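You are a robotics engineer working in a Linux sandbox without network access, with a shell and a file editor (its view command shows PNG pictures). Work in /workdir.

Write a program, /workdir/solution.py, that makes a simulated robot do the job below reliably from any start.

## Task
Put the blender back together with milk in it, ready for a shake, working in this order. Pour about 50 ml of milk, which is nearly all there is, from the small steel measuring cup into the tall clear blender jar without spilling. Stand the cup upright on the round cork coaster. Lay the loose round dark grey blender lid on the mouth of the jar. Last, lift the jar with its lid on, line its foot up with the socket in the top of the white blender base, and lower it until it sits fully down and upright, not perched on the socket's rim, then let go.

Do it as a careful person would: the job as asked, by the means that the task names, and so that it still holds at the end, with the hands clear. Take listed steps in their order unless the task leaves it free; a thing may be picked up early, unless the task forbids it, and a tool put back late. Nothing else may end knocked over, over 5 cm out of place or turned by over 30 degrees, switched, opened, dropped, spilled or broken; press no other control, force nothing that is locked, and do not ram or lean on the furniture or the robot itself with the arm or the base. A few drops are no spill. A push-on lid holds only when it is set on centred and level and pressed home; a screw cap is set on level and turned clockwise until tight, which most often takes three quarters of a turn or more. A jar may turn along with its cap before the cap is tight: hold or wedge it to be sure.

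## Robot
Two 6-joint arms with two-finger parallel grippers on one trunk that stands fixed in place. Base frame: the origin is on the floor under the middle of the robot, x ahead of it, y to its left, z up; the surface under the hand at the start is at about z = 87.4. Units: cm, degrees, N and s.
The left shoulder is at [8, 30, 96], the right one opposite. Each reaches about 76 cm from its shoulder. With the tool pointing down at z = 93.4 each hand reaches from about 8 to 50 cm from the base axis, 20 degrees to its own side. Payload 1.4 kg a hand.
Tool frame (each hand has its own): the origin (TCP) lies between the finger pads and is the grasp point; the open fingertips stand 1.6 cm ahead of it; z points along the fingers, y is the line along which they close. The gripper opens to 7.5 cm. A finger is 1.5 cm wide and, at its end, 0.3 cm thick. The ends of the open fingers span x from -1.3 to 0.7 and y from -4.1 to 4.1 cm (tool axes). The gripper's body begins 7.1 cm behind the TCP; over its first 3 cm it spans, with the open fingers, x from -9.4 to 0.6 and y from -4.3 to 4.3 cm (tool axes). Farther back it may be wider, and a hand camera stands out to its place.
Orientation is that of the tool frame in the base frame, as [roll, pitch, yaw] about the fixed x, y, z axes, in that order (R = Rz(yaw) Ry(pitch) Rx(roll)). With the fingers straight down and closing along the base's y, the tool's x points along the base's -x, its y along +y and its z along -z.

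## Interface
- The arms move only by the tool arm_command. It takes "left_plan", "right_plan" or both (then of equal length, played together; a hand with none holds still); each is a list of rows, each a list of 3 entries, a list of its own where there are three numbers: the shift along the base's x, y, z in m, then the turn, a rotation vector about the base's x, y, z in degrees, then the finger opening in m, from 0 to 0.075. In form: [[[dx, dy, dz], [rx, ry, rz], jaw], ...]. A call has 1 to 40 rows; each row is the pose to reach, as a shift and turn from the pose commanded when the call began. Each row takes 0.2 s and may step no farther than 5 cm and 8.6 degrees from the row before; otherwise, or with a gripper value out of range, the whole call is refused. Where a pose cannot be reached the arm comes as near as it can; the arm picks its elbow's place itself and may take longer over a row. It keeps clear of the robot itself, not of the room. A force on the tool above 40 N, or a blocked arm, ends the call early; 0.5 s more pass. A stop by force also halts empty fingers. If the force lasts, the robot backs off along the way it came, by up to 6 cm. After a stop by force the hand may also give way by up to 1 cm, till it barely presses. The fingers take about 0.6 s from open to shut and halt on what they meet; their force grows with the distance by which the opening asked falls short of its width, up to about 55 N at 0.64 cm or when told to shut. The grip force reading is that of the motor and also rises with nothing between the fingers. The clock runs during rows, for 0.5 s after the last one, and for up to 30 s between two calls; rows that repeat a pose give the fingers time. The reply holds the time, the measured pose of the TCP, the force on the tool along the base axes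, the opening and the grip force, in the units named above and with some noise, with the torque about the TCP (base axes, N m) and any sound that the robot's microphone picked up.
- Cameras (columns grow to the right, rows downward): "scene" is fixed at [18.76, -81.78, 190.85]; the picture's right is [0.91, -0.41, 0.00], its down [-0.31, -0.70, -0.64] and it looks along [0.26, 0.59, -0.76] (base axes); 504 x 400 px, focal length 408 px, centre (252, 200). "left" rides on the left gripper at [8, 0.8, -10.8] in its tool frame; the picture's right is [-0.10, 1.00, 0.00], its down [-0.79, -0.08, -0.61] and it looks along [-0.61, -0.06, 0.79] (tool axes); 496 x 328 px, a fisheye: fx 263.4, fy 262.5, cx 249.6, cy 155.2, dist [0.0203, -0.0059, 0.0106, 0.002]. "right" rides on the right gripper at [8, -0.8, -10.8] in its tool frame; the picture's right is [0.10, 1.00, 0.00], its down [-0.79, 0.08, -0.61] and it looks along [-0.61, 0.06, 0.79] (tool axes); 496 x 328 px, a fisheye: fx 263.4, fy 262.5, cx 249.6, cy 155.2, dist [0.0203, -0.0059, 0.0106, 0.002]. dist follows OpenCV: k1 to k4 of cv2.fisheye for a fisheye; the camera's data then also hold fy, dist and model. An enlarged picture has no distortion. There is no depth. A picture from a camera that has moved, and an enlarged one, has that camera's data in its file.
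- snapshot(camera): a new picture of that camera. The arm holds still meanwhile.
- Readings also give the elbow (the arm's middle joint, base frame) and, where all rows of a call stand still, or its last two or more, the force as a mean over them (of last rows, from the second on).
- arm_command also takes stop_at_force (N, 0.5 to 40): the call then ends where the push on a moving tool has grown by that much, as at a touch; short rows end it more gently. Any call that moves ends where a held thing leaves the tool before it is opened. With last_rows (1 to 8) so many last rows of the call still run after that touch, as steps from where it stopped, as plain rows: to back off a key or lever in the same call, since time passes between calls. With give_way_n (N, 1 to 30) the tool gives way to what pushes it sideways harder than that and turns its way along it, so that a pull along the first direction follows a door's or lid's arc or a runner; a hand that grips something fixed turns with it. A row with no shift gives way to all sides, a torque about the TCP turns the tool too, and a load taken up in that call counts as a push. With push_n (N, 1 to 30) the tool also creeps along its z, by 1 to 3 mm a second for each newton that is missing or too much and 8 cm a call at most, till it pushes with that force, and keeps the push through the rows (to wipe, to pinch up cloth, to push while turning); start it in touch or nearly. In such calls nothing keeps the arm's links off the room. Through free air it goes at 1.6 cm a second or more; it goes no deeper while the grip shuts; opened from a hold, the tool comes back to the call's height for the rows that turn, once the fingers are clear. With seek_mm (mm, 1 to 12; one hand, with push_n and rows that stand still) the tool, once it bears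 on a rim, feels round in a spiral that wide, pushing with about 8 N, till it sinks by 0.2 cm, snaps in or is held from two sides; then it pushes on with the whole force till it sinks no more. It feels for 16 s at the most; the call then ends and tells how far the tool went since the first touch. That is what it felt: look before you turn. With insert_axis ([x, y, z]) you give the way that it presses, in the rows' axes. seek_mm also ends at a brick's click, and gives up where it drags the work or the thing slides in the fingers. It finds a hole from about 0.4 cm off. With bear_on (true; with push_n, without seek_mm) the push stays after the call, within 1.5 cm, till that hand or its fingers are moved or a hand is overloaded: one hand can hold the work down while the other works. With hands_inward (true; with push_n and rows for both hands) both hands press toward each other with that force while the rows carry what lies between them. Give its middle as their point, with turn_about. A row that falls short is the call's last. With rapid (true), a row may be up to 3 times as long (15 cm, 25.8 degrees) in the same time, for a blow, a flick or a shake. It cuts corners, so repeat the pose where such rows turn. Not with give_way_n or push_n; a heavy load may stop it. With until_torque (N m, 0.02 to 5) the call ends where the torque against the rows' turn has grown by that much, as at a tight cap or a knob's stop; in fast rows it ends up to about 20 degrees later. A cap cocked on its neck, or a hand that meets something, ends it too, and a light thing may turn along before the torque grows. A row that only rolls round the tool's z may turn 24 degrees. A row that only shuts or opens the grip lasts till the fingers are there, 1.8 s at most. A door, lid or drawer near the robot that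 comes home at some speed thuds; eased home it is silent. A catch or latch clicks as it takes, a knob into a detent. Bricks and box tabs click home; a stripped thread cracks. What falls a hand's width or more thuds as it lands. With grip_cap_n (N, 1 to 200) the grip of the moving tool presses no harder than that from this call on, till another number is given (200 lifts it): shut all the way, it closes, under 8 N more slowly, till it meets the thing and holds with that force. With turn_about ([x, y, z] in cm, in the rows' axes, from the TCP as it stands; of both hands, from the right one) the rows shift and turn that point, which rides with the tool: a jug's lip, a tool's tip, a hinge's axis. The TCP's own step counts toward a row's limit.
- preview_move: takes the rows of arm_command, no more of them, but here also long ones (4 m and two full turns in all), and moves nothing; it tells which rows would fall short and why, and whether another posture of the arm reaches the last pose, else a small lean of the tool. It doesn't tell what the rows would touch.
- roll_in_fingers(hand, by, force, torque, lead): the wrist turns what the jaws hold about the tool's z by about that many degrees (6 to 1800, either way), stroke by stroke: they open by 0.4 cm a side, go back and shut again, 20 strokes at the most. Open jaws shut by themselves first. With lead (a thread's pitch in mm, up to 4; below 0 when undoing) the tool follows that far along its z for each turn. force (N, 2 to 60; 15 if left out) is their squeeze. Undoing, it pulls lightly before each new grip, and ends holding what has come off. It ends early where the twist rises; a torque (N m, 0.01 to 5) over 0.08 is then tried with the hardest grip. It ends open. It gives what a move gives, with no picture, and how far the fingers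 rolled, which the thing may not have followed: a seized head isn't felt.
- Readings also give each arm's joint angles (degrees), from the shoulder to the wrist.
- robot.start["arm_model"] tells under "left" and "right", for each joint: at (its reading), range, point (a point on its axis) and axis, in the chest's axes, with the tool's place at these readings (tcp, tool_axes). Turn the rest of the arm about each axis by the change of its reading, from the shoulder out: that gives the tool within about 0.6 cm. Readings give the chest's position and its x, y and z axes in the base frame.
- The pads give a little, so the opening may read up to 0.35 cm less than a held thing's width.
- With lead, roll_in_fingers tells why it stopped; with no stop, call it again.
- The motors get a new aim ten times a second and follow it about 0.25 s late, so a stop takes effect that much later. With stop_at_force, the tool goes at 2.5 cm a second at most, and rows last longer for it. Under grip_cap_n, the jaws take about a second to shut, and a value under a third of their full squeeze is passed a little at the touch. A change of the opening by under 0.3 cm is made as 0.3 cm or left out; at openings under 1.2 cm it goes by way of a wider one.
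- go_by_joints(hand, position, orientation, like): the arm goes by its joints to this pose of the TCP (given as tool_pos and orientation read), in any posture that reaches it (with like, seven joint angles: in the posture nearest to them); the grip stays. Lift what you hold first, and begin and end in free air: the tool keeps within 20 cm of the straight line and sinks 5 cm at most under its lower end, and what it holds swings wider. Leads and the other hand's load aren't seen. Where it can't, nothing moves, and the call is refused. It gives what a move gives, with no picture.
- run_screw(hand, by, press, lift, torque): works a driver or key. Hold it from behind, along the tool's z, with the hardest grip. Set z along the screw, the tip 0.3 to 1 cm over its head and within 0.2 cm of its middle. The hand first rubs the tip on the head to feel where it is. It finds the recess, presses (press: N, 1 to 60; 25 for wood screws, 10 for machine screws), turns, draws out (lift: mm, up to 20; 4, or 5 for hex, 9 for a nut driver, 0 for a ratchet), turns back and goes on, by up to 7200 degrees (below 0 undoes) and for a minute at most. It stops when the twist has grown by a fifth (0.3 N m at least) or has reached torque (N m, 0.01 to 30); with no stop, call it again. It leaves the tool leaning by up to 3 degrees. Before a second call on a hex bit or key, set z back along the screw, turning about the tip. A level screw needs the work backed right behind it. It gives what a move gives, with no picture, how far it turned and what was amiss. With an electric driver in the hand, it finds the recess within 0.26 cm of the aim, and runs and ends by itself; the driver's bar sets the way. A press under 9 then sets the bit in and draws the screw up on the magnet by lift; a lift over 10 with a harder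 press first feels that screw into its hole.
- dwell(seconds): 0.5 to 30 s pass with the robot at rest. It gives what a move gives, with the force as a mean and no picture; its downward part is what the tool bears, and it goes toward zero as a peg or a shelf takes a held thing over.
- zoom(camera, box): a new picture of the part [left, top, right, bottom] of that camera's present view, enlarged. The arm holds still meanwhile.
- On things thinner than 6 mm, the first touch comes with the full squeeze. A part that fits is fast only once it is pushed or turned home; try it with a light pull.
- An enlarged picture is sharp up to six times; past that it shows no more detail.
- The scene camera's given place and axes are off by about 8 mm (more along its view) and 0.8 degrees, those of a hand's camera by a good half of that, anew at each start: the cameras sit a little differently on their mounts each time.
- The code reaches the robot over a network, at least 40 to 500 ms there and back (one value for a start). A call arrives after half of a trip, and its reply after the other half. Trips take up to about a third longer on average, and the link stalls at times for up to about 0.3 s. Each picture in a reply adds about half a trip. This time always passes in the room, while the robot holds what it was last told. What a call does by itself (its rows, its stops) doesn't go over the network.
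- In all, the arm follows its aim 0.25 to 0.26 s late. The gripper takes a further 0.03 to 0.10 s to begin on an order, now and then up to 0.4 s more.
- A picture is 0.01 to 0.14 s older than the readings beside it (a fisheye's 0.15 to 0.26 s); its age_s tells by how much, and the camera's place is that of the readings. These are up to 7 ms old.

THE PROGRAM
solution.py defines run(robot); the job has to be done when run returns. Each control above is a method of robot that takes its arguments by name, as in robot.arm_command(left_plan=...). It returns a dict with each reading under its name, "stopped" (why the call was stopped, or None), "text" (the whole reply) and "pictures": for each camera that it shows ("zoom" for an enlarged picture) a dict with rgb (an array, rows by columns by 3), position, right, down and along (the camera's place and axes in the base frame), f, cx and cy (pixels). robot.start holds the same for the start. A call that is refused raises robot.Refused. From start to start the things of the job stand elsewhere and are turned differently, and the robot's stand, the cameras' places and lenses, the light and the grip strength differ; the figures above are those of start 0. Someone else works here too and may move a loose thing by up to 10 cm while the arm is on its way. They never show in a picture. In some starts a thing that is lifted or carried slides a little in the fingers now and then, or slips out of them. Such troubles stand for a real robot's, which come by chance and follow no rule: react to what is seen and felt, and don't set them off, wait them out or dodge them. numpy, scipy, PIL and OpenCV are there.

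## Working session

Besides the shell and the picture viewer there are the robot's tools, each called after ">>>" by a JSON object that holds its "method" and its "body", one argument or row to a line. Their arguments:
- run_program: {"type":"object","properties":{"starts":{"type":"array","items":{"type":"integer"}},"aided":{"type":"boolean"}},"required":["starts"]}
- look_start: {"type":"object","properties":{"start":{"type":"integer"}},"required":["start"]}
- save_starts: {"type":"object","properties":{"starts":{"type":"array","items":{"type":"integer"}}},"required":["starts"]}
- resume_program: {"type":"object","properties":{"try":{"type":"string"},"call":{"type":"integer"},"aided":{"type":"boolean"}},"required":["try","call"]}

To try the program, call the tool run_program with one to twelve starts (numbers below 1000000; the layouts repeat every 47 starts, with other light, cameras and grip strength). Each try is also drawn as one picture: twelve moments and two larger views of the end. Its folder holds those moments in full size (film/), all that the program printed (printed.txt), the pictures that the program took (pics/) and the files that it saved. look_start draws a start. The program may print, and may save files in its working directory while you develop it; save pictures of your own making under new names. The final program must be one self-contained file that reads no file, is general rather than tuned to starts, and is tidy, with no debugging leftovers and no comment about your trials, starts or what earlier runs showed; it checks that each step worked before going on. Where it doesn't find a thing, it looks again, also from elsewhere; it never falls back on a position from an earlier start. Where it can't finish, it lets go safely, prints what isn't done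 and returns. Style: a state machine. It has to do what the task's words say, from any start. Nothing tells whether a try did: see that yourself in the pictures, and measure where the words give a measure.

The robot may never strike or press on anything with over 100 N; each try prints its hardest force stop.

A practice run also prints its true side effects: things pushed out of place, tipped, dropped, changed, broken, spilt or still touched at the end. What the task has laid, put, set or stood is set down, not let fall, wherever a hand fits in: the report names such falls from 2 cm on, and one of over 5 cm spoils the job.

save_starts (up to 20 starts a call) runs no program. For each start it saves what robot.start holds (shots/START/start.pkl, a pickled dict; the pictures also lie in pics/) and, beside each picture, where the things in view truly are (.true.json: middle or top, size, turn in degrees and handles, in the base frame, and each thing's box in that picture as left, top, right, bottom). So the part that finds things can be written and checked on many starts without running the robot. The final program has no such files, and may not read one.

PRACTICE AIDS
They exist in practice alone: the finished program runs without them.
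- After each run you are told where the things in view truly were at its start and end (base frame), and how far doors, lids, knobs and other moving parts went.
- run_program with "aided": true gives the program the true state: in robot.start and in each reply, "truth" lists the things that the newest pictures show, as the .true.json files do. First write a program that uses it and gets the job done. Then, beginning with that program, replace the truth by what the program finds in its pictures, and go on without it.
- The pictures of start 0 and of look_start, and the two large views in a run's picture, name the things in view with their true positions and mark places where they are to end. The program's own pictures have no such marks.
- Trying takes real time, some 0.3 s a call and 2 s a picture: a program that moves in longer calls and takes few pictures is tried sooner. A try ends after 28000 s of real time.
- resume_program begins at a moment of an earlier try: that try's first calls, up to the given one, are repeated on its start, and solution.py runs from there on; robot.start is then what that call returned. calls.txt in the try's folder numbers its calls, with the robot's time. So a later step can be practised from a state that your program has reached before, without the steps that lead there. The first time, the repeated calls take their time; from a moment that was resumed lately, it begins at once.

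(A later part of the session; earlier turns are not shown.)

```bash
cd /workdir; ls src dev | head -80; wc -l src/*.py; cat src/p10_geometry.py src/p20_arm.py
```

```text
dev:
a.png
a1.py
a2.py
a3.py
a4.py
a5.py
b.png
b1.pkl
b1.py
b2.py
b3.py
c.txt
c1.py
c2.py
c3.py
cal0.py
cams.pkl
dims.py
e.py
e1.py
e10.py
e11.py
e2.py
e3.py
e4.py
e5.py
e6.py
e7.py
e8.py
e9.py
ed.py
h1.py
h2.py
h3.py
h4.py
kin.py
l.txt
lib.py
m.png
m1.py
m2.py
mk.sh
mont.py
mot.py
mv.py
o1.txt
o2.txt
p1.py
p1a.txt
p1b.txt
p2.py
p2a.txt
p2b.txt
p3.py
r1.py
r2.py
r3.py
r4.py
r5.py
reg.pkl
s1.py
s2.py
show.py
sl.py
src_038
src_039
src_043
src_049
src_051
src_054
st.py
st2.py
summ.py
t0.py
t1.py
t2.py
t3.py
t4.py
t5.py
  128 src/p10_geometry.py
   91 src/p20_arm.py
  124 src/p30_room.py
   77 src/p40_routes.py
  170 src/p45_body.py
  137 src/p50_camera.py
   32 src/p55_calibration.py
  232 src/p60_outlines.py
  209 src/p65_plans.py
  278 src/p70_senses.py
  254 src/p80_hands.py
  294 src/p90_job.py
 2026 total
"""Pours the milk into the blender jar, stands the cup on the coaster, lays the lid on the jar and seats the jar.

The things are found by fitting their outlines to the pictures. Lengths are in cm and angles in degrees;
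poses are 4 x 4 matrices in the base frame. The state machine is the class Job at the end.
"""

from collections import namedtuple
from itertools import product

import cv2
import numpy as np
from scipy.ndimage import maximum_filter
from scipy.optimize import least_squares
from scipy.spatial.distance import cdist
from scipy.spatial.transform import Rotation, Slerp

# ---------------------------------------------------------------- geometry

UP = np.array([0.0, 0.0, 1.0])


class Trouble(Exception):
    """A step did not work; the state machine decides what follows."""


def spin(axis, degrees):
    """Rotation matrices about the x, y or z axis (0, 1, 2) for one angle or many."""
    a = np.radians(np.asarray(degrees, float))
    i, j = (axis + 1) % 3, (axis + 2) % 3
    R = np.zeros(a.shape + (3, 3))
    R[..., axis, axis] = 1
    R[..., i, i] = R[..., j, j] = np.cos(a)
    R[..., j, i] = np.sin(a)
    R[..., i, j] = -np.sin(a)
    return R


def pose(R=np.eye(3), p=(0, 0, 0)):
    """Homogeneous transforms from rotations and places; both may be stacked."""
    R, p = np.asarray(R, float), np.asarray(p, float)
    T = np.zeros(np.broadcast_shapes(R.shape[:-2], p.shape[:-1]) + (4, 4))
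    T[..., :3, :3], T[..., :3, 3], T[..., 3, 3] = R, p, 1
    return T


inv = np.linalg.inv


def unit(v):
    return v / (np.linalg.norm(v, axis=-1, keepdims=True) + 1e-12)


def turn(vector):
    return Rotation.from_rotvec(vector, degrees=True).as_matrix()


def turn_between(A, B):
    """Rotation vector (degrees, fixed axes) that leads from pose A to pose B."""
    R = B[..., :3, :3] @ np.swapaxes(A[..., :3, :3], -1, -2)
    return Rotation.from_matrix(R).as_rotvec(degrees=True)


def angle_between(A, B):
    return np.linalg.norm(turn_between(A, B), axis=-1)


def nudge(T, x):
    """T shifted by x[:3] and turned about its own origin by x[3:6], in fixed axes."""
    return pose(turn(x[3:6]) @ T[:3, :3], T[:3, 3] + x[:3])


def shifted(T, d):
    return pose(T[..., :3, :3], T[..., :3, 3] + d)


def placed(T, points):
    """Points (n, 3) of the frame T (or of many frames) in the outer frame."""
    return np.asarray(points, float) @ np.swapaxes(T[..., :3, :3], -1, -2) + T[..., None, :3, 3]


def standing(x, y, z, heading=0.0):
    return pose(spin(2, heading), np.stack(np.broadcast_arrays(x, y, z), -1))


def heading_of(T):
    return np.degrees(np.arctan2(T[..., 1, 0], T[..., 0, 0]))


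def bearing(d):
    return np.degrees(np.arctan2(d[..., 1], d[..., 0]))


def tilt_of(T):
    return np.degrees(np.arccos(np.clip(T[..., 2, 2], -1, 1)))


def upright(T):
    """T turned about its origin by the least angle that makes its z vertical."""
    return pose(turn(unit(np.cross(T[:3, 2], UP)) * tilt_of(T)) @ T[:3, :3], T[:3, 3])


def wrapped(degrees):
    return (degrees + 180) % 360 - 180


def apart(A, B):
    """Level distance between the origins of two poses."""
    return np.linalg.norm(A[..., :2, 3] - B[..., :2, 3], axis=-1)


def between(A, B, step=1.0, angle=3.0):
    """Poses from A to B, both included, on a straight line with an even turn."""
    d, w = B[:3, 3] - A[:3, 3], turn_between(A, B)
    n = int(max(np.linalg.norm(d) / step, np.linalg.norm(w) / angle)) + 2
    t = np.linspace(0, 1, n)[:, None]
    return pose(turn(t * w) @ A[:3, :3], A[:3, 3] + t * d)


def through(poses, step=1.0, angle=3.0):
    legs = [between(A, B, step, angle)[1:] for A, B in zip(poses, poses[1:])]
    return np.concatenate([np.asarray(poses[0])[None]] + legs)


def pointing(heading, lean, roll=0.0):
    """Tool orientation: fingers leaning from straight down toward a heading."""
    return spin(2, heading) @ spin(1, 180 - np.asarray(lean)) @ spin(2, roll)


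# ---------------------------------------------------------------- the arms

SIDE = {"left": 1.0, "right": -1.0}
UPPER_ARM, FOREARM, FOREARM_BEND, WRIST = 26.40, 25.22, 13.77, 7.41
TOOL = np.array([4.41, 0.0, 16.62])
JOINT_LOW = np.array([-148.0, -88, 2, -88, 2, -118])
JOINT_HIGH = np.array([173.0, 118, 175, 88, 178, 118])
PARKED = np.array([-60.0, -35, 125, 68, 90, 0])
WIDE, FULL_GRIP, LIGHT_GRIP = 7.5, 200, 15


def arm_root(hand):
    return np.array([6.0, 30.0 * SIDE[hand], 96.0])


def link_frames(hand, q):
    """Frames of upper arm, forearm, wrist and tool for joint angles (..., 6)."""
    s, q = SIDE[hand], np.asarray(q, float)
    swing = spin(2, -s * q[..., 0])
    upper = pose(swing @ spin(1, q[..., 1]), arm_root(hand) + 2 * swing[..., 0])
    fore = upper @ pose(spin(1, q[..., 2]), UPPER_ARM * UP)
    wrist = fore @ pose(spin(1, q[..., 3]), spin(1, -FOREARM_BEND) @ (FOREARM * UP))
    flange = pose(spin(0, s * (90 - q[..., 4])) @ spin(2, -s * q[..., 5]), WRIST * UP)
    return upper, fore, wrist, wrist @ flange @ pose(p=TOOL)


def forward(hand, q):
    return link_frames(hand, q)[3]


def inverse(hand, T):
    """Joint angles (elbow up) for tool poses; where the arm is too short, it stretches toward them."""
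    s, R = SIDE[hand], T[..., :3, :3]
    w = T[..., :3, 3] - R @ TOOL - arm_root(hand)
    swing = bearing(w)
    M = spin(2, -swing) @ R
    pitch = (np.arctan2(M[..., 0, 2], M[..., 2, 2]) + 0.5) % (2 * np.pi) - 0.5
    N = spin(1, -np.degrees(pitch)) @ M
    yaw = np.degrees(np.arctan2(-N[..., 1, 2], N[..., 2, 2]))
    roll = np.degrees(np.arctan2(-N[..., 0, 1], N[..., 0, 0]))
    out = np.hypot(w[..., 0], w[..., 1]) - 2 - WRIST * np.sin(pitch)
    high = w[..., 2] - WRIST * np.cos(pitch)
    c = (out ** 2 + high ** 2 - UPPER_ARM ** 2 - FOREARM ** 2) / (2 * UPPER_ARM * FOREARM)
    bend = np.arccos(np.clip(c, -1, 0.985))
    inner = np.arctan2(FOREARM * np.sin(bend), UPPER_ARM + FOREARM * np.cos(bend))
    shoulder = np.degrees(np.arctan2(out, high) - inner)
    elbow = np.degrees(bend) + FOREARM_BEND
    return np.stack([-s * swing, shoulder, elbow, np.degrees(pitch) - shoulder - elbow,
                     90 - s * yaw, -s * roll], -1)


def joint_room(q):
    """Degrees to the nearest joint stop, stretched elbow or wrist lock, with some kept back to bear a load."""
    low = JOINT_LOW + [0, 0, 32, 8, 5, 0]
    high = JOINT_HIGH - [0, 0, 0, 0, 5, 0]
    return np.minimum(q - low, high - q).min(-1)


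# Balls (x, y, z, radius) that cover each link in its own frame.
UPPER_BALLS = np.array([[0, 0, z, 4.0] for z in (9, 14, 19)] + [[0, 0, 26.4, 5.5]])
FORE_BALLS = np.array([[-6, 0, z, 4.2] for z in (2, 7, 12, 16, 20)])
WRIST_BALLS = np.array([[0, 0, 0, 4.4], [-5.2, 0, 7, 4.2], [-7.6, 0, 7, 4.5], [-5, 0, 3, 3.4]])
PALM_BALLS = np.array(
    [[-4.4, 0, z, 3.4] for z in (-18, -15.5, -13, -10.5)]
    + [[x, y, -7.6, 1.6] for x in (-8.4, -4.4, -0.4) for y in (-3.2, 0, 3.2)]
    + [[-8.6, 0, -9.3, 2.0]] + [[x, 0, -12.3, 1.1] for x in (0.5, 2.5, 4.5, 6.5)])
FINGER_BALLS = np.array(
    [[0.3, 0.15, 1.2, 0.4], [-0.8, 0.15, 1.1, 0.4], [0.3, 0.2, 0.1, 0.45], [-1.2, 0.2, 0.0, 0.45],
     [0.2, 0.3, -1.0, 0.55], [-1.7, 0.3, -1.1, 0.55], [0.0, 0.4, -2.2, 0.7], [-2.4, 0.4, -2.3, 0.7],
     [-0.2, 0.7, -3.6, 0.9], [-3.6, 0.6, -3.6, 0.9], [-0.3, 1.1, -5.1, 1.1], [0.0, 1.7, -6.3, 0.9],
     [-3.0, 1.0, -5.5, 1.3], [-5.5, 0.8, -5.0, 1.1], [-7.8, 0.8, -6.0, 1.1]])
FINGER_BALLS = np.vstack([FINGER_BALLS, FINGER_BALLS * [1, -1, 1, 1]])


def moved_balls(T, balls):
    centres = placed(T, balls[:, :3])
    return np.concatenate([centres, np.broadcast_to(balls[:, 3:], centres.shape[:-1] + (1,))], -1)


def hand_balls(hand, jaw):
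    fingers = FINGER_BALLS + np.sign(FINGER_BALLS[:, 1:2]) * [0, jaw / 2, 0, 0]
    return np.vstack([fingers, PALM_BALLS, [8.7, 0.8 * SIDE[hand], -11.9, 1.8]])


def arm_balls(hand, q, jaw):
    """All balls of an arm; those of the fingers come first."""
    upper, fore, wrist, tool = link_frames(hand, q)
    return np.concatenate([moved_balls(tool, hand_balls(hand, jaw)), moved_balls(wrist, WRIST_BALLS),
                           moved_balls(fore, FORE_BALLS), moved_balls(upper, UPPER_BALLS)], -2)
```

```bash
cd /workdir; cat src/p30_room.py src/p40_routes.py src/p45_body.py
```

```text
# ---------------------------------------------------------------- the things and the room

# A thing's frame lies in the middle of its underside, with x toward its handle.
# The base's frame lies on the counter under its socket.
COUNTER = 91.4
CUP_RIM, CUP_HEIGHT, CUP_INNER, CUP_FLOOR = 3.9, 5.2, 3.55, 0.2
JAR_HEIGHT, FOOT, FOOT_HEIGHT = 22.0, 4.8, 3.0
JAR_HANDLE = np.array([[7.0, 0, 20.1], [9.8, 0, 19.9], [11.1, 0, 19.2], [11.5, 0, 17.8],
                       [10.7, 0, 9.0], [9.8, 0, 7.9], [6.0, 0, 7.0]])
TUBE = 0.82
LID_RIM, LID_TOP, KNOB = 7.5, 1.8, 2.0
COASTER_RIM, COASTER_TOP = 4.8, 0.5
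SOCKET_INNER, SOCKET_OUTER, SOCKET_FLOOR, SOCKET_RIM = 5.14, 5.77, 13.5, 16.5
SOCKET_DEPTH = SOCKET_RIM - SOCKET_FLOOR
LID_ON_JAR = pose(p=(0, 0, JAR_HEIGHT - 0.6))

# Cones are (lower radius, upper radius, lower z, upper z); a wall is an open cone;
# a tube is a line of points with a radius.
SHAPES = {
    "cup": {"cones": [(3.75, CUP_RIM, 0, CUP_HEIGHT)],
            "tube": (np.array([[4.5, 0, 5.0], [11.7, 0, 5.0]]), 1.0)},
    "jar": {"cones": [(FOOT, FOOT, 0, FOOT_HEIGHT), (5.9, 6.8, 4, 16)],
            "walls": [(6.7, 7.1, 16, JAR_HEIGHT)], "tube": (JAR_HANDLE, TUBE)},
    "lid": {"cones": [(LID_RIM, LID_RIM, 0, LID_TOP)],
            "tube": (np.array([[0, 0, 2.0], [0, 0, 2.4]]), KNOB)},
    "coaster": {"cones": [(COASTER_RIM, COASTER_RIM, 0, COASTER_TOP)]},
    "base": {"cones": [(11.8, 11.8, 0, 8.7), (9, 7.3, 8.7, SOCKET_FLOOR)],
             "walls": [(5.6, 5.6, SOCKET_FLOOR, SOCKET_RIM)]},
}
SHAPES["closed jar"] = {"cones": SHAPES["jar"]["cones"] + [(6.8, 7.3, 16, 22), (LID_RIM, LID_RIM, 22, 23.2),
                                                           (KNOB, KNOB, 23.2, 25.7)], "tube": SHAPES["jar"]["tube"]}

# Furniture and appliances to keep clear of: boxes as (x, x, y, y, z, z) and upright drums as
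# (x, y, radius, height). The frame of the "kitchen" lies where the base is first seen.
COUNTER_EDGE, STRIP_RIGHT, STRIP_LEFT = -40.0, -39.0, 60.0
WORKTOPS = np.array([[COUNTER_EDGE - 0.5, 99, -200, 200, -99, 0], [-200, 99, -200, STRIP_RIGHT, -99, 0.5]])
FURNITURE = np.array([[-12, 99, -200, 200, 51, 200], [-13, 99, -200, -32, 0, 22],
                      [-200, 99, -200, -47, 0, 17], [-46, 99, -200, -48, 0, 40],
                      [-36, 99, STRIP_LEFT, 200, 0, 9]])
APPLIANCES = np.array([[2, -20.3, 9.5, 25], [-7, -23.5, 5, 22], [-6.8, -14.6, 2.4, 5],
                       [1.3, 31.2, 14.1, 13], [1.3, 31.2, 11.5, 19], [1.3, 17.5, 4.5, 13.5], [1.3, 45, 4.5, 13.5]])
TRUNK = np.array([[-20, 13, -39, 39, 0, 90], [-9, 2, -5, 5, 0, 250],
                  [0, 12, 24, 36, 0, 100], [0, 12, -36, -24, 0, 100]])


def rounded(*excess):
    """Distance to a solid from how far a point lies beyond it along each of its axes."""
    outside = np.sqrt(sum(np.maximum(e, 0) ** 2 for e in excess))
    return outside + np.minimum(np.maximum.reduce(excess), 0)


def box_distance(X, boxes):
    return np.minimum.reduce([rounded(*[np.maximum(b[2 * i] - X[..., i], X[..., i] - b[2 * i + 1])
                                        for i in range(3)]) for b in boxes])


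def shape_distance(name, X):
    shape, r, z = SHAPES[name], np.hypot(X[..., 0], X[..., 1]), X[..., 2]
    found = []
    for kind in ("cones", "walls"):
        for r0, r1, z0, z1 in shape.get(kind, ()):
            out = r - np.interp(z, [z0, z1], [r0, r1])
            found.append(rounded(out if kind == "cones" else np.abs(out) - 0.15, np.maximum(z0 - z, z - z1)))
    if "tube" in shape:
        points, radius = shape["tube"]
        for a, d in zip(points, np.diff(points, axis=0)):
            t = np.clip((X - a) @ d / (d @ d), 0, 1)
            found.append(np.linalg.norm(X - a - t[..., None] * d, axis=-1) - radius)
    return np.minimum.reduce(found)


def ring(radius, z, n=48):
    a = np.arange(n) * 2 * np.pi / n
    return np.c_[radius * np.cos(a), radius * np.sin(a), np.full(n, z)]


def along(points, step):
    """Evenly spaced points on a line through the given ones."""
    s = np.r_[0, np.cumsum(np.linalg.norm(np.diff(points, axis=0), axis=1))]
    t = np.linspace(0, s[-1], int(s[-1] / step) + 2)
    return np.stack([np.interp(t, s, c) for c in np.transpose(points)], -1)


def skin_of(name):
    """Small balls on the surface of a thing."""
    shape, parts = SHAPES[name], []
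    for r0, r1, z0, z1 in shape["cones"] + shape.get("walls", []):
        for r, z in along([[r0, z0], [r1, z1]], 5.0):
            parts.append(np.c_[ring(r, z, 14), np.zeros(14)])
    parts.append(np.c_[ring(shape["cones"][0][0] / 2, 0, 6), np.zeros(6)])
    if "tube" in shape:
        line = along(shape["tube"][0], 2.5)
        parts.append(np.c_[line, np.full(len(line), shape["tube"][1])])
    return np.vstack(parts)


SKIN = {name: skin_of(name) for name in SHAPES}


def ball_gap(A, B):
    """Least gap between two sets of balls; either may be stacked."""
    a, b = A[..., :3], B[..., :3]
    square = (a * a).sum(-1)[..., None] + (b * b).sum(-1)[..., None, :] - 2 * a @ np.swapaxes(b, -1, -2)
    return (np.sqrt(np.maximum(square, 0)) - A[..., 3:] - B[..., None, :, 3]).min((-1, -2))


def room_gap(balls, things, worktop=True):
    """Least gap of balls (..., n, 4) from the things and the kitchen."""
    X, found = balls[..., :3], []
    for name, T in without(things, "kitchen").items():
        found.append(shape_distance(name, (X - T[:3, 3]) @ T[:3, :3]))
    if "kitchen" in things:
        L = X - things["kitchen"][:3, 3]
        found.append(box_distance(L, np.vstack([FURNITURE, WORKTOPS]) if worktop else FURNITURE))
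        found += [rounded(np.hypot(L[..., 0] - x, L[..., 1] - y) - r, L[..., 2] - h) for x, y, r, h in APPLIANCES]
    else:
        found.append(box_distance(X, [[30, 200, -200, 200, 0, COUNTER + 24]]))
    return (np.minimum.reduce(found) - balls[..., 3]).min(-1)


def without(things, *names):
    return {name: T for name, T in things.items() if name not in names}


# ---------------------------------------------------------------- routes

# The gaps to keep on the way, each with the number of turns for which it is tried.
TRAVEL_GAPS = ((3.0, 8), (1.8, 24), (0.9, 24))


def find_route(start, goal, scale, spread, gap_of, rng):
    """States that lead from start to goal around obstacles, or None. A tree grows from each end till the two meet.

    The gap that is asked for grows from what the two ends have to the one that is wanted.
    """
    ends = np.array([start, goal])
    at_ends = gap_of(ends) - 0.2

    def length(d):
        return np.linalg.norm(d / scale, axis=-1)

    def free(states):
        flat = states.reshape(-1, len(goal))
        asked = np.minimum(wanted, (at_ends + 0.08 * length(flat[:, None] - ends)).min(1))
        return (gap_of(flat) > asked).reshape(states.shape[:-1])

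    def free_share(a, b):
        """For each straight way from a to b, the share of it that is free."""
        steps, share = np.ceil(length(b - a) / 1.2) + 1, np.zeros(len(b))
        going = np.arange(len(b))
        while len(going):
            t = np.minimum(share[going] + np.arange(1, 9)[:, None] / steps[going], 1)
            fine = np.cumprod(free(a[going] + t[..., None] * (b - a)[going]), axis=0)
            share[going] = np.maximum(share[going], (t * fine).max(0))
            going = going[(fine[-1] > 0) & (share[going] < 1)]
        return share

    def grow(tree, targets):
        """Lengthens the nearest ways of a tree toward the targets; gives the new ways and which of them arrive."""
        tips = np.array([way[-1] for way in tree])
        nearest = cdist(targets / scale, tips / scale).argmin(1)
        share = free_share(tips[nearest], targets)
        ways = [tree[i] + [tips[i] + s * (target - tips[i])] for i, s, target in zip(nearest, share, targets)]
        tree += [way for way, s in zip(ways, share) if s > 0]
        return ways, share == 1

    def line(corners, step=1.0):
        legs = [np.linspace(a, b, int(length(b - a) / step) + 2)[1:] for a, b in zip(corners, corners[1:])]
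        return np.vstack([corners[0]] + legs)

    def shortened(corners):
        """The way back, with the corners cut."""
        points, kept = line(corners[::-1], 4.0), [corners[-1]]
        while len(points) > 1:
            seen = free_share(np.broadcast_to(points[0], points.shape), points) == 1
            points = points[max(np.flatnonzero(seen).max(initial=0), 1):]
            kept.append(points[0])
        return kept

    def total(corners):
        return length(np.diff(corners, axis=0)).sum()

    trees, found, size = ([[start]], [[goal]]), [], (50, len(goal))
    for wanted, turns in TRAVEL_GAPS:
        if free_share(ends[:1], ends[1:])[0] == 1:
            return line(ends)
        for turn in range(turns):
            share = np.clip(rng.uniform(-0.3, 1.3, (size[0], 1)) + rng.normal(0, 0.4, size), 0, 1)
            aside = spread * rng.normal(size=size) * rng.uniform(0, 1 + turn % 6 / 3, (size[0], 1))
            out, _ = grow(trees[turn % 2], start + share * (goal - start) + aside)
            back, met = grow(trees[1 - turn % 2], np.array([way[-1] for way in out]))
            if met.any():
                corners = min((out[i] + back[i][-2::-1] for i in np.flatnonzero(met)), key=total)
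                found.append(shortened(shortened(corners[::-1] if turn % 2 else corners)))
            if len(found) == 4:
                break
        if found:
            return line(min(found, key=total))
    return None


# ---------------------------------------------------------------- moving an arm


def paced(poses, step, angle):
    """Splits a path into the rows of several calls, each starting and ending gently."""
    lengths = np.maximum(np.linalg.norm(np.diff(poses[:, :3, 3], axis=0), axis=1) / step,
                         angle_between(poses[:-1], poses[1:]) / angle)
    s = np.r_[0, np.cumsum(lengths + 1e-6)]
    turning, calls = Slerp(s, Rotation.from_matrix(poses[:, :3, :3])), int(s[-1] / 24) + 1
    t = np.linspace(0, 1, int(1.5 * s[-1] / calls) + 2)[1:]
    for k in range(calls):
        at = np.minimum((k + t * t * (3 - 2 * t)) / calls, 1) * s[-1]
        yield pose(turning(at).as_matrix(), np.stack([np.interp(at, s, c) for c in poses[:, :3, 3].T], -1))


class Stopped(Trouble):
    """The robot ended a move early."""


class Arm:
    """An arm with its readings. Poses are true ones, joint angles are those that it reads.

    Its errors are the offsets of six joints, the shift of its stand and the slip of its camera mount.
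    """

    ERROR_SPREAD = np.array([0.8, 0.6, 0.8, 2.5, 2.5, 3.0, 1.2, 0.3, 0.3, 0.4, 0.4, 0.5, 0.35, 0.35, 0.35])
    FRICTION_LAG = np.array([0.14, 0.25, 0.32, 0.28, 0.23, 0.28])
    LAG_PER_SAG = np.array([0, 0.17, 0.11, 0.04, 0.04, 0.04])
    STIFFNESS = np.array([80.0, 80, 80, 10, 10, 10])
    MOST_TRAIL = 4.5

    def __init__(self, robot, hand):
        self.robot, self.hand = robot, hand
        self.errors, self.lag, self.jaw = np.zeros(15), np.zeros(6), WIDE
        self.load, self.aim_known = np.zeros(4), False
        self.read(robot.start)
        self.aim = self.meant = self.q
        self.mount = inv(forward(hand, self.q)) @ View(robot.start["pictures"][hand]).T

    def read(self, reply):
        R = Rotation.from_euler("xyz", reply[self.hand + "_orientation"], degrees=True).as_matrix()
        self.q = inverse(self.hand, pose(R, reply[self.hand + "_tool_pos"]))
        self.width = reply[self.hand + "_gripper_width"]

    def tool(self, q=None, errors=None):
        q, e = self.q if q is None else q, self.errors if errors is None else errors
        return shifted(forward(self.hand, q + e[:6]), e[6:9])

    def camera(self, q=None, errors=None):
        return self.tool(q, errors) @ nudge(self.mount, (self.errors if errors is None else errors)[9:])

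    def joints(self, T):
        return inverse(self.hand, shifted(T, -self.errors[6:9])) - self.errors[:6]

    def room(self, q):
        return np.minimum(joint_room(q), joint_room(q + self.errors[:6]) + 2)

    def balls(self, q=None, jaw=None):
        q, jaw = self.q if q is None else q, self.width if jaw is None else jaw
        return arm_balls(self.hand, q + self.errors[:6], jaw) + np.r_[self.errors[6:9], 0]

    def gap(self, q, jaw, things, others=None):
        """Least gap of the arm from the room, the trunk, itself and the balls in others."""
        balls = self.balls(q, jaw)
        outer = balls[..., :-len(FORE_BALLS) - len(UPPER_BALLS), :]
        gaps = [room_gap(balls, things), (box_distance(outer[..., :3], TRUNK) - outer[..., 3]).min(-1),
                ball_gap(outer[..., :-len(WRIST_BALLS), :], balls[..., -len(UPPER_BALLS):, :])]
        if others is not None:
            gaps.append(ball_gap(balls, others) - 2.0)
        return np.minimum.reduce(gaps)

    def route(self, goal, things, others, rng):
        """Tool poses that take the empty hand to another posture, or None."""
        def gap_of(q):
            return np.where(joint_room(q) > room, self.gap(q, self.jaw, things, others), -99)

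        room = min(joint_room(np.array([self.q, goal])).min() - 0.5, 2.0)
        states = find_route(self.q, goal, np.array([1.5, 1.5, 2, 3, 4, 6]), np.array([20, 25, 25, 25, 25, 35]),
                            gap_of, rng)
        return None if states is None else self.tool(states)

    def sag(self, q):
        """Degrees by which each joint gives under the load (its centre times its weight, and its weight)."""
        moment = forward(self.hand, q + np.eye(7, 6, -1))[:, 2] @ self.load / 100
        return np.degrees(np.degrees(moment[1:] - moment[0]) / self.STIFFNESS)

    def _take(self, reply, aim):
        self.read(reply)
        self.aim = aim
        if reply["stopped"]:
            self.aim, self.meant, self.aim_known = self.q + self.sag(self.q), self.q, False
            raise Stopped(reply["stopped"])

    def by_joints(self, aim):
        T, self.aim_known = forward(self.hand, aim), True
        angles = Rotation.from_matrix(T[:3, :3]).as_euler("xyz", degrees=True)
        try:
            reply = self.robot.go_by_joints(hand=self.hand, position=T[:3, 3].tolist(), orientation=angles.tolist(),
                                            like=np.insert(aim, 2, 0).tolist())
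        except self.robot.Refused:
            return self.by_rows([aim])
        self._take(reply, aim)

    def by_rows(self, aims, **options):
        begin = forward(self.hand, self.aim)
        rows = through([begin] + list(forward(self.hand, aims)), 4.9, 8.5)[1:]
        plan = [[((T[:3, 3] - begin[:3, 3]) / 100).tolist(), turn_between(begin, T).tolist(), self.jaw / 100]
                for T in rows]
        self._take(self.robot.arm_command(**{self.hand + "_plan": plan}, **options), aims[-1])

    def _play(self, aims, expected):
        """Rows count a tool that is far behind its aim as blocked, so heavy loads go by the joints."""
        if not self.aim_known:
            self.by_joints(np.clip(self.aim, JOINT_LOW + 1, JOINT_HIGH - 1))
        aims = np.clip(aims, JOINT_LOW + 1, JOINT_HIGH - 1)
        places = forward(self.hand, np.vstack([self.aim, aims]))[:, :3, 3]
        trails = places[[0, -1]] - forward(self.hand, np.array([self.q, expected]))[:, :3, 3]
        if np.linalg.norm(trails, axis=1).max() < self.MOST_TRAIL:
            return self.by_rows(aims)
        way = np.cumsum(np.linalg.norm(np.diff(places, axis=0), axis=1))
        for share in np.linspace(0, 1, int(way[-1] / 5) + 2)[1:-1]:
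            self.by_joints(aims[np.abs(way - share * way[-1]).argmin()])
        self.by_joints(aims[-1])

    def follow(self, poses, step=3.5, angle=7.0, touching=False):
        """Moves along the poses; each joint's aim leads by what friction and the load take away.

        In touch with something, it goes on from where it was meant to be, so that pressure does not build up.
        """
        for part in paced(through([self.tool(self.meant if touching else self.q)] + list(poses)), step, angle):
            wanted, begin = self.joints(part), self.meant if touching else self.q
            rest, aims = self.aim - begin - self.lag - self.sag(begin), []
            for before, q in zip(np.vstack([begin, wanted]), wanted):
                sag = self.sag(q)
                most = self.FRICTION_LAG + self.LAG_PER_SAG * np.abs(sag)
                self.lag = np.clip(self.lag + 4 * (q - before), -most, most)
                aims.append(q + self.lag + sag + rest)
            self.meant = wanted[-1]
            self._play(aims, self.meant)

    def bear(self, weight, centre=(0, 0, 0)):
        """Takes up or gives up a load without moving."""
        bare = self.aim - self.sag(self.q)
        self.load = weight * np.r_[centre, 1.0]
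        self._play(np.linspace(self.aim, bare + self.sag(self.q), 7)[1:], self.q)

    def relax(self):
        """Aims at where the arm is, so that it does not spring when the fingers open."""
        self.load, self.lag, self.meant = np.zeros(4), np.zeros(6), self.q
        self.aim = self.aim if self.aim_known else self.q
        self._play(np.linspace(self.aim, self.q, 4)[1:], self.q)

    def miss(self, T):
        """How far the tool is from T, with a degree counted as 0.15 cm."""
        now = self.tool()
        return max(np.linalg.norm(now[:3, 3] - T[:3, 3]), 0.15 * angle_between(now, T))

    def settle(self, T, within=0.15):
        for _ in range(5):
            if self.miss(T) < within:
                return
            self.follow([T], 1.0, 2.5)
        if self.miss(T) > 1.5:
            raise Trouble(f"the {self.hand} hand does not get where it should")

    def set_jaw(self, jaw, force=FULL_GRIP):
        self.jaw = jaw
        self.by_rows([self.aim] * 3, grip_cap_n=force)
```

```bash
cd /workdir; cat src/p50_camera.py src/p55_calibration.py src/p65_plans.py
```

```text
# ---------------------------------------------------------------- pictures


class View:
    """A picture with its lens and the pose T of its camera (x right, y down, z along)."""

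    def __init__(self, picture, T=None):
        self.rgb = np.ascontiguousarray(picture["rgb"])
        self.grey = cv2.cvtColor(self.rgb, cv2.COLOR_RGB2GRAY).astype(np.float32)
        u, _, vt = np.linalg.svd(np.array([picture["right"], picture["down"], picture["along"]]).T)
        self.given = pose(u @ vt, picture["position"])
        self.T = self.given if T is None else T
        self.focal = np.array([picture["f"], picture.get("fy", picture["f"])])
        self.centre = np.array([picture["cx"], picture["cy"]]) - 0.5
        self.fisheye = np.array(picture["dist"]) if picture.get("model") == "fisheye" else None
        self.size = np.array(self.grey.shape[::-1])

    @property
    def eye(self):
        return self.T[:3, 3]

    def _stretch(self, angle):
        return 1 + np.polyval(np.r_[self.fisheye[::-1], 0], angle * angle)

    def project(self, X, T=None):
        T = self.T if T is None else T
        d = (X - T[:3, 3]) @ T[:3, :3]
        if self.fisheye is None:
            return d[..., :2] / np.maximum(d[..., 2:], 1e-3) * self.focal + self.centre
        r = np.hypot(d[..., 0], d[..., 1]) + 1e-9
        angle = np.minimum(np.arctan2(r, d[..., 2]), 1.6)
        return d[..., :2] * (angle * self._stretch(angle) / r)[..., None] * self.focal + self.centre

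    def ground(self, X, T):
        """Where points seen on the counter lie if the camera stands at T instead."""
        d = (X - self.eye) @ self.T[:3, :3] @ T[:3, :3].T
        return T[:3, 3] + d * (COUNTER - T[2, 3]) / d[..., 2:]

    def inside(self, uv, border=2):
        return ((uv > border) & (uv < self.size - 1 - border)).all(-1)


def hidden(eye, X, balls, margin=0.3):
    """Which of the points X (n, 3) lie behind one of the balls, seen from the eye."""
    far = np.linalg.norm(X - eye, axis=-1, keepdims=True)
    c = balls[:, :3] - eye
    depth = (X - eye) / far @ c.T
    aside = (c * c).sum(-1) - depth ** 2
    return ((depth > 0.5) & (depth < far) & (aside < (balls[:, 3] + margin) ** 2)).any(-1)


class CounterMap:
    """The counter's grain seen from above by the scene camera; hand pictures are located on it."""

    CELL = 0.125
    CORNER = np.array([28.0, -80.0])
    GRID = np.dstack(np.meshgrid(np.arange(28, 84, CELL), np.arange(-80, 52, CELL), COUNTER))

    def __init__(self, views):
        grey, self.known = np.zeros(self.GRID.shape[:2], np.float32), np.zeros(self.GRID.shape[:2], bool)
        for view in views:
            top, seen = self._from_above(view)
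            grey[seen] = top[seen]
            self.known |= seen
        self.grain = self._grain(grey, self.known)
        self.sift = cv2.SIFT_create(contrastThreshold=0.03)
        self.spots, self.marks = self._features(self.grain, self.known)

    def _points(self, cells):
        return np.c_[np.asarray(cells) * self.CELL + self.CORNER, np.full(len(cells), COUNTER)]

    def _from_above(self, view):
        uv = view.project(self.GRID).astype(np.float32)
        top = cv2.remap(view.grey, uv, None, cv2.INTER_CUBIC)
        d = self.GRID - view.eye
        pixel = (d * d).sum(-1) / np.abs(d[..., 2]) / view.focal[0]
        return top, view.inside(uv) & (pixel < 0.55) & (top > 0.3 * np.percentile(view.grey, 80))

    @staticmethod
    def _grain(grey, seen):
        weight, log = seen.astype(np.float32), np.log(np.maximum(grey, 8))
        mean = cv2.GaussianBlur(log * weight, (0, 0), 12) / (cv2.GaussianBlur(weight, (0, 0), 12) + 1e-6)
        return np.clip(128 + 260 * cv2.GaussianBlur((log - mean) * weight, (0, 0), 1.2), 0, 255).astype(np.uint8)

    def _features(self, grain, seen):
        keys, marks = self.sift.detectAndCompute(grain, cv2.erode(seen.astype(np.uint8), np.ones((7, 7))))
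        return np.array([k.pt for k in keys]), marks

    def _feature_pairs(self, view):
        top, seen = self._from_above(view)
        spots, marks = self._features(self._grain(top, seen), seen)
        if len(spots) < 12:
            return [], []
        near = cdist(spots, self.spots) < 12 / self.CELL
        unlike = cdist(marks, self.marks) + 1e4 * ~near
        best, rows = np.argsort(unlike, 1)[:, :2], np.arange(len(spots))
        good = unlike[rows, best[:, 0]] < 0.85 * unlike[rows, best[:, 1]]
        if good.sum() < 12:
            return [], []
        a, b = spots[good], self.spots[best[good, 0]]
        agree = cv2.findHomography(a, b, cv2.RANSAC, 3.0, maxIters=5000)[1].ravel() > 0
        return a[agree], b[agree]

    def _patch_pairs(self, view, half=12, search=5):
        top, seen = self._from_above(view)
        grain, wide = self._grain(top, seen), half + search
        usable = cv2.blur((seen & self.known).astype(np.float32), (2 * half + 1,) * 2) > 0.95
        a, b = [], []
        for y, x in np.argwhere(usable[wide:-wide:half, wide:-wide:half]) * half + wide:
            c = cv2.matchTemplate(self.grain[y - wide:y + wide + 1, x - wide:x + wide + 1],
                                  grain[y - half:y + half + 1, x - half:x + half + 1], cv2.TM_CCOEFF_NORMED)
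            _, best, _, (i, j) = cv2.minMaxLoc(c)
            if best < 0.8 or min(i, j) == 0 or max(i, j) == 2 * search:
                continue
            c = c[j - 1:j + 2, i - 1:i + 2]
            mixed = (c[2, 2] + c[0, 0] - c[2, 0] - c[0, 2]) / 4
            curve = np.array([[c[1, 2] + c[1, 0] - 2 * best, mixed], [mixed, c[2, 1] + c[0, 1] - 2 * best]])
            if np.linalg.eigvalsh(curve).max() < -0.01:
                slope = np.array([c[1, 2] - c[1, 0], c[2, 1] - c[0, 1]]) / 2
                a.append([x, y])
                b.append(np.array([x + i - search, y + j - search]) - np.linalg.solve(curve, slope))
        return a, b

    def locate(self, view):
        """Corrects view.T by the grain. Gives the matched pixels and places, or None."""
        for pairs in (self._feature_pairs, self._patch_pairs, self._patch_pairs):
            a, b = pairs(view)
            if len(a) < 20:
                return None
            uv, X, T = view.project(self._points(a)), self._points(b), view.T
            fit = least_squares(lambda x: (view.project(X, nudge(T, x)) - uv).ravel(), np.zeros(6),
                                loss="cauchy", f_scale=0.5)
            view.T = nudge(T, fit.x)
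        good = np.linalg.norm(fit.fun.reshape(-1, 2), axis=1) < 1.0
        return (uv[good], X[good]) if good.sum() >= 45 else None


def true_cameras(scene, arms, sightings):
    """Finds the true pose of the scene camera and sets the errors of the arms.

    A sighting is (arm, joint angles, hand view, pixels, places on the counter as the scene view shows them).
    """
    given, starts = scene.given, [view.T for _, _, view, _, _ in sightings]
    own = {arm: slice(6 + 15 * i, 21 + 15 * i) for i, arm in enumerate(arms)}
    shared = 6 + 15 * len(arms)
    spread = np.r_[[0.8] * 6, np.tile(Arm.ERROR_SPREAD, len(arms))]

    def misfit(i, x):
        arm, q, view, uv, X = sightings[i]
        C, model = nudge(starts[i], x[shared + 6 * i:][:6]), arm.camera(q, x[own[arm]])
        off = (view.project(scene.ground(X, nudge(given, x[:6])), C) - uv).ravel() / 0.35
        return np.r_[off / (1 + off * off / 4) ** 0.25, (C[:3, 3] - model[:3, 3]) / 0.1, turn_between(model, C) / 0.25]

    x = np.r_[scene.eye - given[:3, 3], turn_between(given, scene.T), *(arm.errors for arm in arms),
              np.zeros(6 * len(sightings))]
    for _ in range(5):
        weight = np.r_[spread ** -2, np.zeros(len(x) - shared)]
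        normal, slope = np.diag(weight), weight * x
        for i, (arm, *_) in enumerate(sightings):
            columns, r = np.r_[0:6, own[arm], shared + 6 * i + np.arange(6)], misfit(i, x)
            J = np.stack([misfit(i, x + 1e-4 * (np.arange(len(x)) == c)) - r for c in columns], 1) / 1e-4
            normal[np.ix_(columns, columns)] += J.T @ J
            slope[columns] += J.T @ r
        x -= np.linalg.solve(normal, slope)
    for arm in arms:
        arm.errors = x[own[arm]]
    return nudge(given, x[:6])


# ---------------------------------------------------------------- grips and plans

# T is the tool in the thing's frame, and back the way from there to where the open hand waits.
# The opening lies between the two widths while the thing is held. A cup pours toward lip.
Grip = namedtuple("Grip", "T back jaw widths cost lip", defaults=[0.0])


def jar_grips():
    """The fingers cross the handle, so that the jar's weight bears on their faces."""
    crossings = (60, 2.1, 7), (68, 2.1, 3.4), (76, 2.1, 1.2), (86, 2.1, 0), (99, 1.8, 0.9), (106, 0.5, 5)
    heights = (83, 10.8), (90, 11.2), (90, 12.6), (97, 12.4), (97, 13.8), (104, 14.8)
    for (across, depth, cost), side, (lean, z) in product(crossings, (1, -1), heights):
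        T = pose(spin(1, 5.2) @ pointing(180 + side * across, lean), [9.88 + 0.091 * z, 0, z]) @ pose(p=depth * UP)
        yield Grip(T, -(depth + 4.2) * T[:3, 2], 3.6, (1.1, 1.9), abs(lean - 93) / 20 + cost)


def cup_grips():
    """By the edges of the handle, or else by the rim, away from where it pours."""
    for lean, lip in product((-30, -15, 0, 15, 30, 42, 52, 58), (90, -90)):
        yield Grip(pose(pointing(180, lean), [7.8, 0, 4.9]), 4 * UP, 4.6, (1.3, 2.2), 0.5 * (not 0 <= lean < 55), lip)
    for place, side, lean in product((-110, -85, -60, -40, 40, 60, 85, 110), (1, -1), (25, 45)):
        T = standing(0, 0, 0, place) @ pose(pointing(90 * side, lean), [3.75, 0, CUP_HEIGHT - 0.6])
        yield Grip(T, 4.5 * UP, 3.6, (0.1, 1.2), 2.0, place + 180)


def lid_grips():
    for heading, lean in product(range(-75, 76, 25), (40, 52)):
        yield Grip(pose(pointing(heading, lean), 3.3 * UP), 3.5 * UP, 6.8, (3.4, 4.3), 0.0)


GRIPS = {"jar": list(jar_grips()), "cup": list(cup_grips()), "lid": list(lid_grips())}
GRIPS["closed jar"] = GRIPS["jar"]
HEADINGS = np.arange(0, 360, 15.0)
LIFT, OVER_RIM, MOST_TILT, DIP, MOVE_COST = 2.5, SOCKET_DEPTH + 1.8, 97.0, 7.0, 4.0


def regripped(grip, T):
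    """The grip with the tool at another pose on the thing."""
    return grip._replace(T=T, back=T[:3, :3] @ grip.T[:3, :3].T @ grip.back)


def shortfall(value, enough, least, limit):
    """Nothing where the value is enough, some down to the least, much below that, and infinite below the limit."""
    share = np.maximum(enough - value, 0) / (enough - least)
    return np.where(value > limit, np.where(share < 1, 2, 12) * share ** 2, np.inf)


def strain(arm, chain, jaw, things):
    """How awkward it is for the tool to pass through a chain of poses (links, ..., 4, 4)."""
    q = arm.joints(np.asarray(chain))
    cost = shortfall(arm.room(q).min(0), 14, 2, -4)
    fine = np.flatnonzero(np.isfinite(cost))
    for some in np.array_split(fine, len(fine) // 500 + 1):
        gaps = arm.gap(q.reshape(len(q), -1, 6)[:, some], jaw, things)
        cost.flat[some] += shortfall(gaps.min(0), 2.2, 0.5, -0.3)
    return cost


def grip_strain(arm, grip, poses, things):
    """The strain of taking or leaving a thing at these poses."""
    T = poses @ grip.T
    chain = [T, poses @ shifted(grip.T, grip.back)]
    reaches = arm.room(arm.joints(shifted(T, LIFT * UP))) > 2
    return np.where(reaches, strain(arm, chain, grip.jaw, things) + grip.cost / 2, np.inf)


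def turned(T):
    """A pose in all headings."""
    return T @ standing(0, 0, 0, HEADINGS)


def free_places(name, things):
    """Poses on the counter at which a thing may be put down."""
    x, y = np.meshgrid(COUNTER_EDGE + np.arange(7.5, 21, 4), np.arange(-12, 46, 5.0))
    poses = turned(shifted(things["kitchen"], np.c_[x.ravel(), y.ravel(), 0 * x.ravel()])[:, None]).reshape(-1, 4, 4)
    return poses[room_gap(moved_balls(poses, SKIN[name]), without(things, name), worktop=False) > 2.0]


def rocking(toward, angle):
    """The pose of a jar that has tipped over the edge of its foot toward a side, in its own former frame."""
    toward = unit(toward * [1, 1, 0])
    R = turn(angle * np.cross(UP, toward))
    return pose(R, FOOT * (toward - R @ toward))


def leaning_places(name, arm, grip, things, angle):
    """Free places with the thing leaning away from the hand, and the strain of setting it down and righting it."""
    stands, lean = free_places(name, things), rocking(grip.T[:3, 2], angle)
    righted = regripped(grip, pose((lean @ grip.T)[:3, :3], grip.T[:3, 3]))
    costs = np.maximum(grip_strain(arm, grip, stands @ lean, things), grip_strain(arm, righted, stands, things))
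    clear = room_gap(moved_balls(stands @ lean, SKIN[name]), things, worktop=False) > 1.5
    return stands @ lean, np.where(clear, costs + angle / 5, np.inf)


def pouring(jar, grip, heading, tilt):
    """The pose of the cup as it pours toward a heading, with all of it above the jar's mouth."""
    R = spin(2, heading) @ spin(1, tilt) @ spin(2, -grip.lip)
    high = JAR_HEIGHT + np.maximum(1.8, 1.4 + CUP_HEIGHT * np.cos(np.radians(tilt)))
    lip = jar[:3, 3] + spin(2, heading) @ [-1.5, 0, 0] + np.multiply.outer(high, UP)
    return pose(R, lip - R @ spin(2, grip.lip) @ [CUP_RIM, 0, CUP_HEIGHT])


def pour_strain(arm, grip, things):
    """For each heading, the strain of pouring that way."""
    cups = np.array([pouring(things["jar"], grip, HEADINGS, tilt) for tilt in (0, 35, 70, MOST_TILT)])
    clear = room_gap(moved_balls(cups, SKIN["cup"]), without(things, "cup")).min(0) > 0.6
    return np.where(clear, strain(arm, cups @ grip.T, grip.widths[1], without(things, "cup")), np.inf)


def pour_strain_at(arms, things, jars):
    """For each pose of the jar, the least strain of pouring into it with the cup held by its handle."""
    spots, index = np.unique(jars[:, :3, 3].round(2), axis=0, return_inverse=True)
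    grips = [grip for grip in GRIPS["cup"] if grip.cost < 1]
    costs = [min(pour_strain(arm, grip, {**things, "jar": pose(p=spot)}).min() for arm in arms for grip in grips)
             for spot in spots]
    return np.array(costs)[index.ravel()]


def coaster_places(things):
    return turned(shifted(things["coaster"], COASTER_TOP * UP))


def coaster_strain(arm, grip, things):
    """For each heading, the strain of standing the cup on the coaster."""
    places, others = coaster_places(things), without(things, "cup", "coaster")
    clear = room_gap(moved_balls(places, SKIN["cup"]), others) > 0.4
    return np.where(clear, grip_strain(arm, grip, places, others), np.inf)


def lid_places(jars):
    return turned((jars @ LID_ON_JAR)[..., None, :, :])


def lid_strain(arm, grip, things, jars):
    """For each pose of the jar and each heading, the strain of laying the lid on it."""
    places = lid_places(jars)
    chain = [places @ grip.T, places @ shifted(grip.T, grip.back), dipping(arm, places, 0, 0, 1.5) @ grip.T]
    return strain(arm, chain, grip.jaw, without(things, "lid", "jar"))


def lid_strain_at(arms, things, jars):
    """For each pose of the jar, the least strain of laying the lid on it, with that of fetching the lid."""
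    spots, index = np.unique(jars[:, :3, 3].round(2), axis=0, return_inverse=True)
    costs, others = [], without(things, "lid")
    for arm in arms:
        fetch = min(MOVE_COST, *(grip_strain(arm, grip, things["lid"][None], others)[0] for grip in GRIPS["lid"]))
        costs += [fetch + lid_strain(arm, grip, things, pose(p=spots)).min(-1) for grip in GRIPS["lid"][:2]]
    return np.min(costs, 0)[index.ravel()]


def seat_places(things):
    return turned(shifted(things["base"], SOCKET_FLOOR * UP))


def dipping(arm, seats, ahead, aside, height, dip=DIP):
    """The pose of a round thing with its edge dipped on the side of the arm, shifted from its seat."""
    away = spin(2, bearing(seats[..., :3, 3] - arm_root(arm.hand)))
    R = away @ spin(1, -dip) @ inv(away) @ seats[..., :3, :3]
    return pose(R, seats[..., :3, 3] + away @ [ahead, aside, height])


def before_seat(arm, seats):
    """Where the jar waits, upright, before it goes into the socket; right above that it would be out of reach."""
    return dipping(arm, seats, -3, 0, SOCKET_DEPTH + LIFT, 0)


def seat_strain(arm, grip, things, eye):
    """For each heading, the strain of seating the jar; the arm should not hide the socket from the eye."""
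    seats = seat_places(things)
    way = [before_seat(arm, seats), dipping(arm, seats, 1.1, 0, OVER_RIM), dipping(arm, seats, 0, 0, 1.5), seats]
    chain = [T @ grip.T for T in way] + [seats @ shifted(grip.T, grip.back)]
    cost = strain(arm, chain, grip.jaw, without(things, "jar", "closed jar", "lid"))
    rim = placed(things["base"], ring(SOCKET_OUTER, SOCKET_RIM, 16))
    for i in np.flatnonzero(np.isfinite(cost)):
        cost[i] += 1.5 * hidden(eye, rim, arm.balls(arm.joints(chain[1][i]), 1.5)).mean()
    return cost


def easiest(costs):
    """The index of the cheapest heading, with cheap neighbours preferred."""
    if not np.isfinite(costs.min()):
        raise Trouble("the goal is out of reach with this grip")
    return (costs + (np.roll(costs, 1).clip(0, 3) + np.roll(costs, -1).clip(0, 3)) / 4).argmin()


Move = namedtuple("Move", "cost arm grip place")


def plan_move(name, T, pairs, things, finish_with, finish_from, usable):
    """The first grip of the cheapest way to a goal, and the place for the thing if it must be put down.

    Each pair is an arm and a grip. usable(arm, grip) is the cost of beginning with a grip, finish_with(arm, grip) that
    of finishing with it, and finish_from(poses) that of the pose from which the thing is taken for the last time.
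    """
    now, finish = (np.array([cost(arm, grip) for arm, grip in pairs]) for cost in (usable, finish_with))
    direct = now + finish + finish_from(T[None])[0]
    best = Move(direct.min(), *pairs[direct.argmin()], None)
    places = free_places(name, things)
    if best.cost < MOVE_COST + 1 or not len(places):
        return best
    table = np.array([grip_strain(arm, grip, places, without(things, name)) for arm, grip in pairs])
    left = (table + finish[:, None]).min(0) + finish_from(places)
    for _ in range(3):
        left = np.minimum(left, MOVE_COST + (table + (table + left).min(1, keepdims=True)).min(0))
    total = now[:, None] + MOVE_COST + table + left + apart(places, T) / 40
    i, k = np.unravel_index(total.argmin(), total.shape)
    return best if best.cost <= total[i, k] else Move(total[i, k], *pairs[i], places[k])
```

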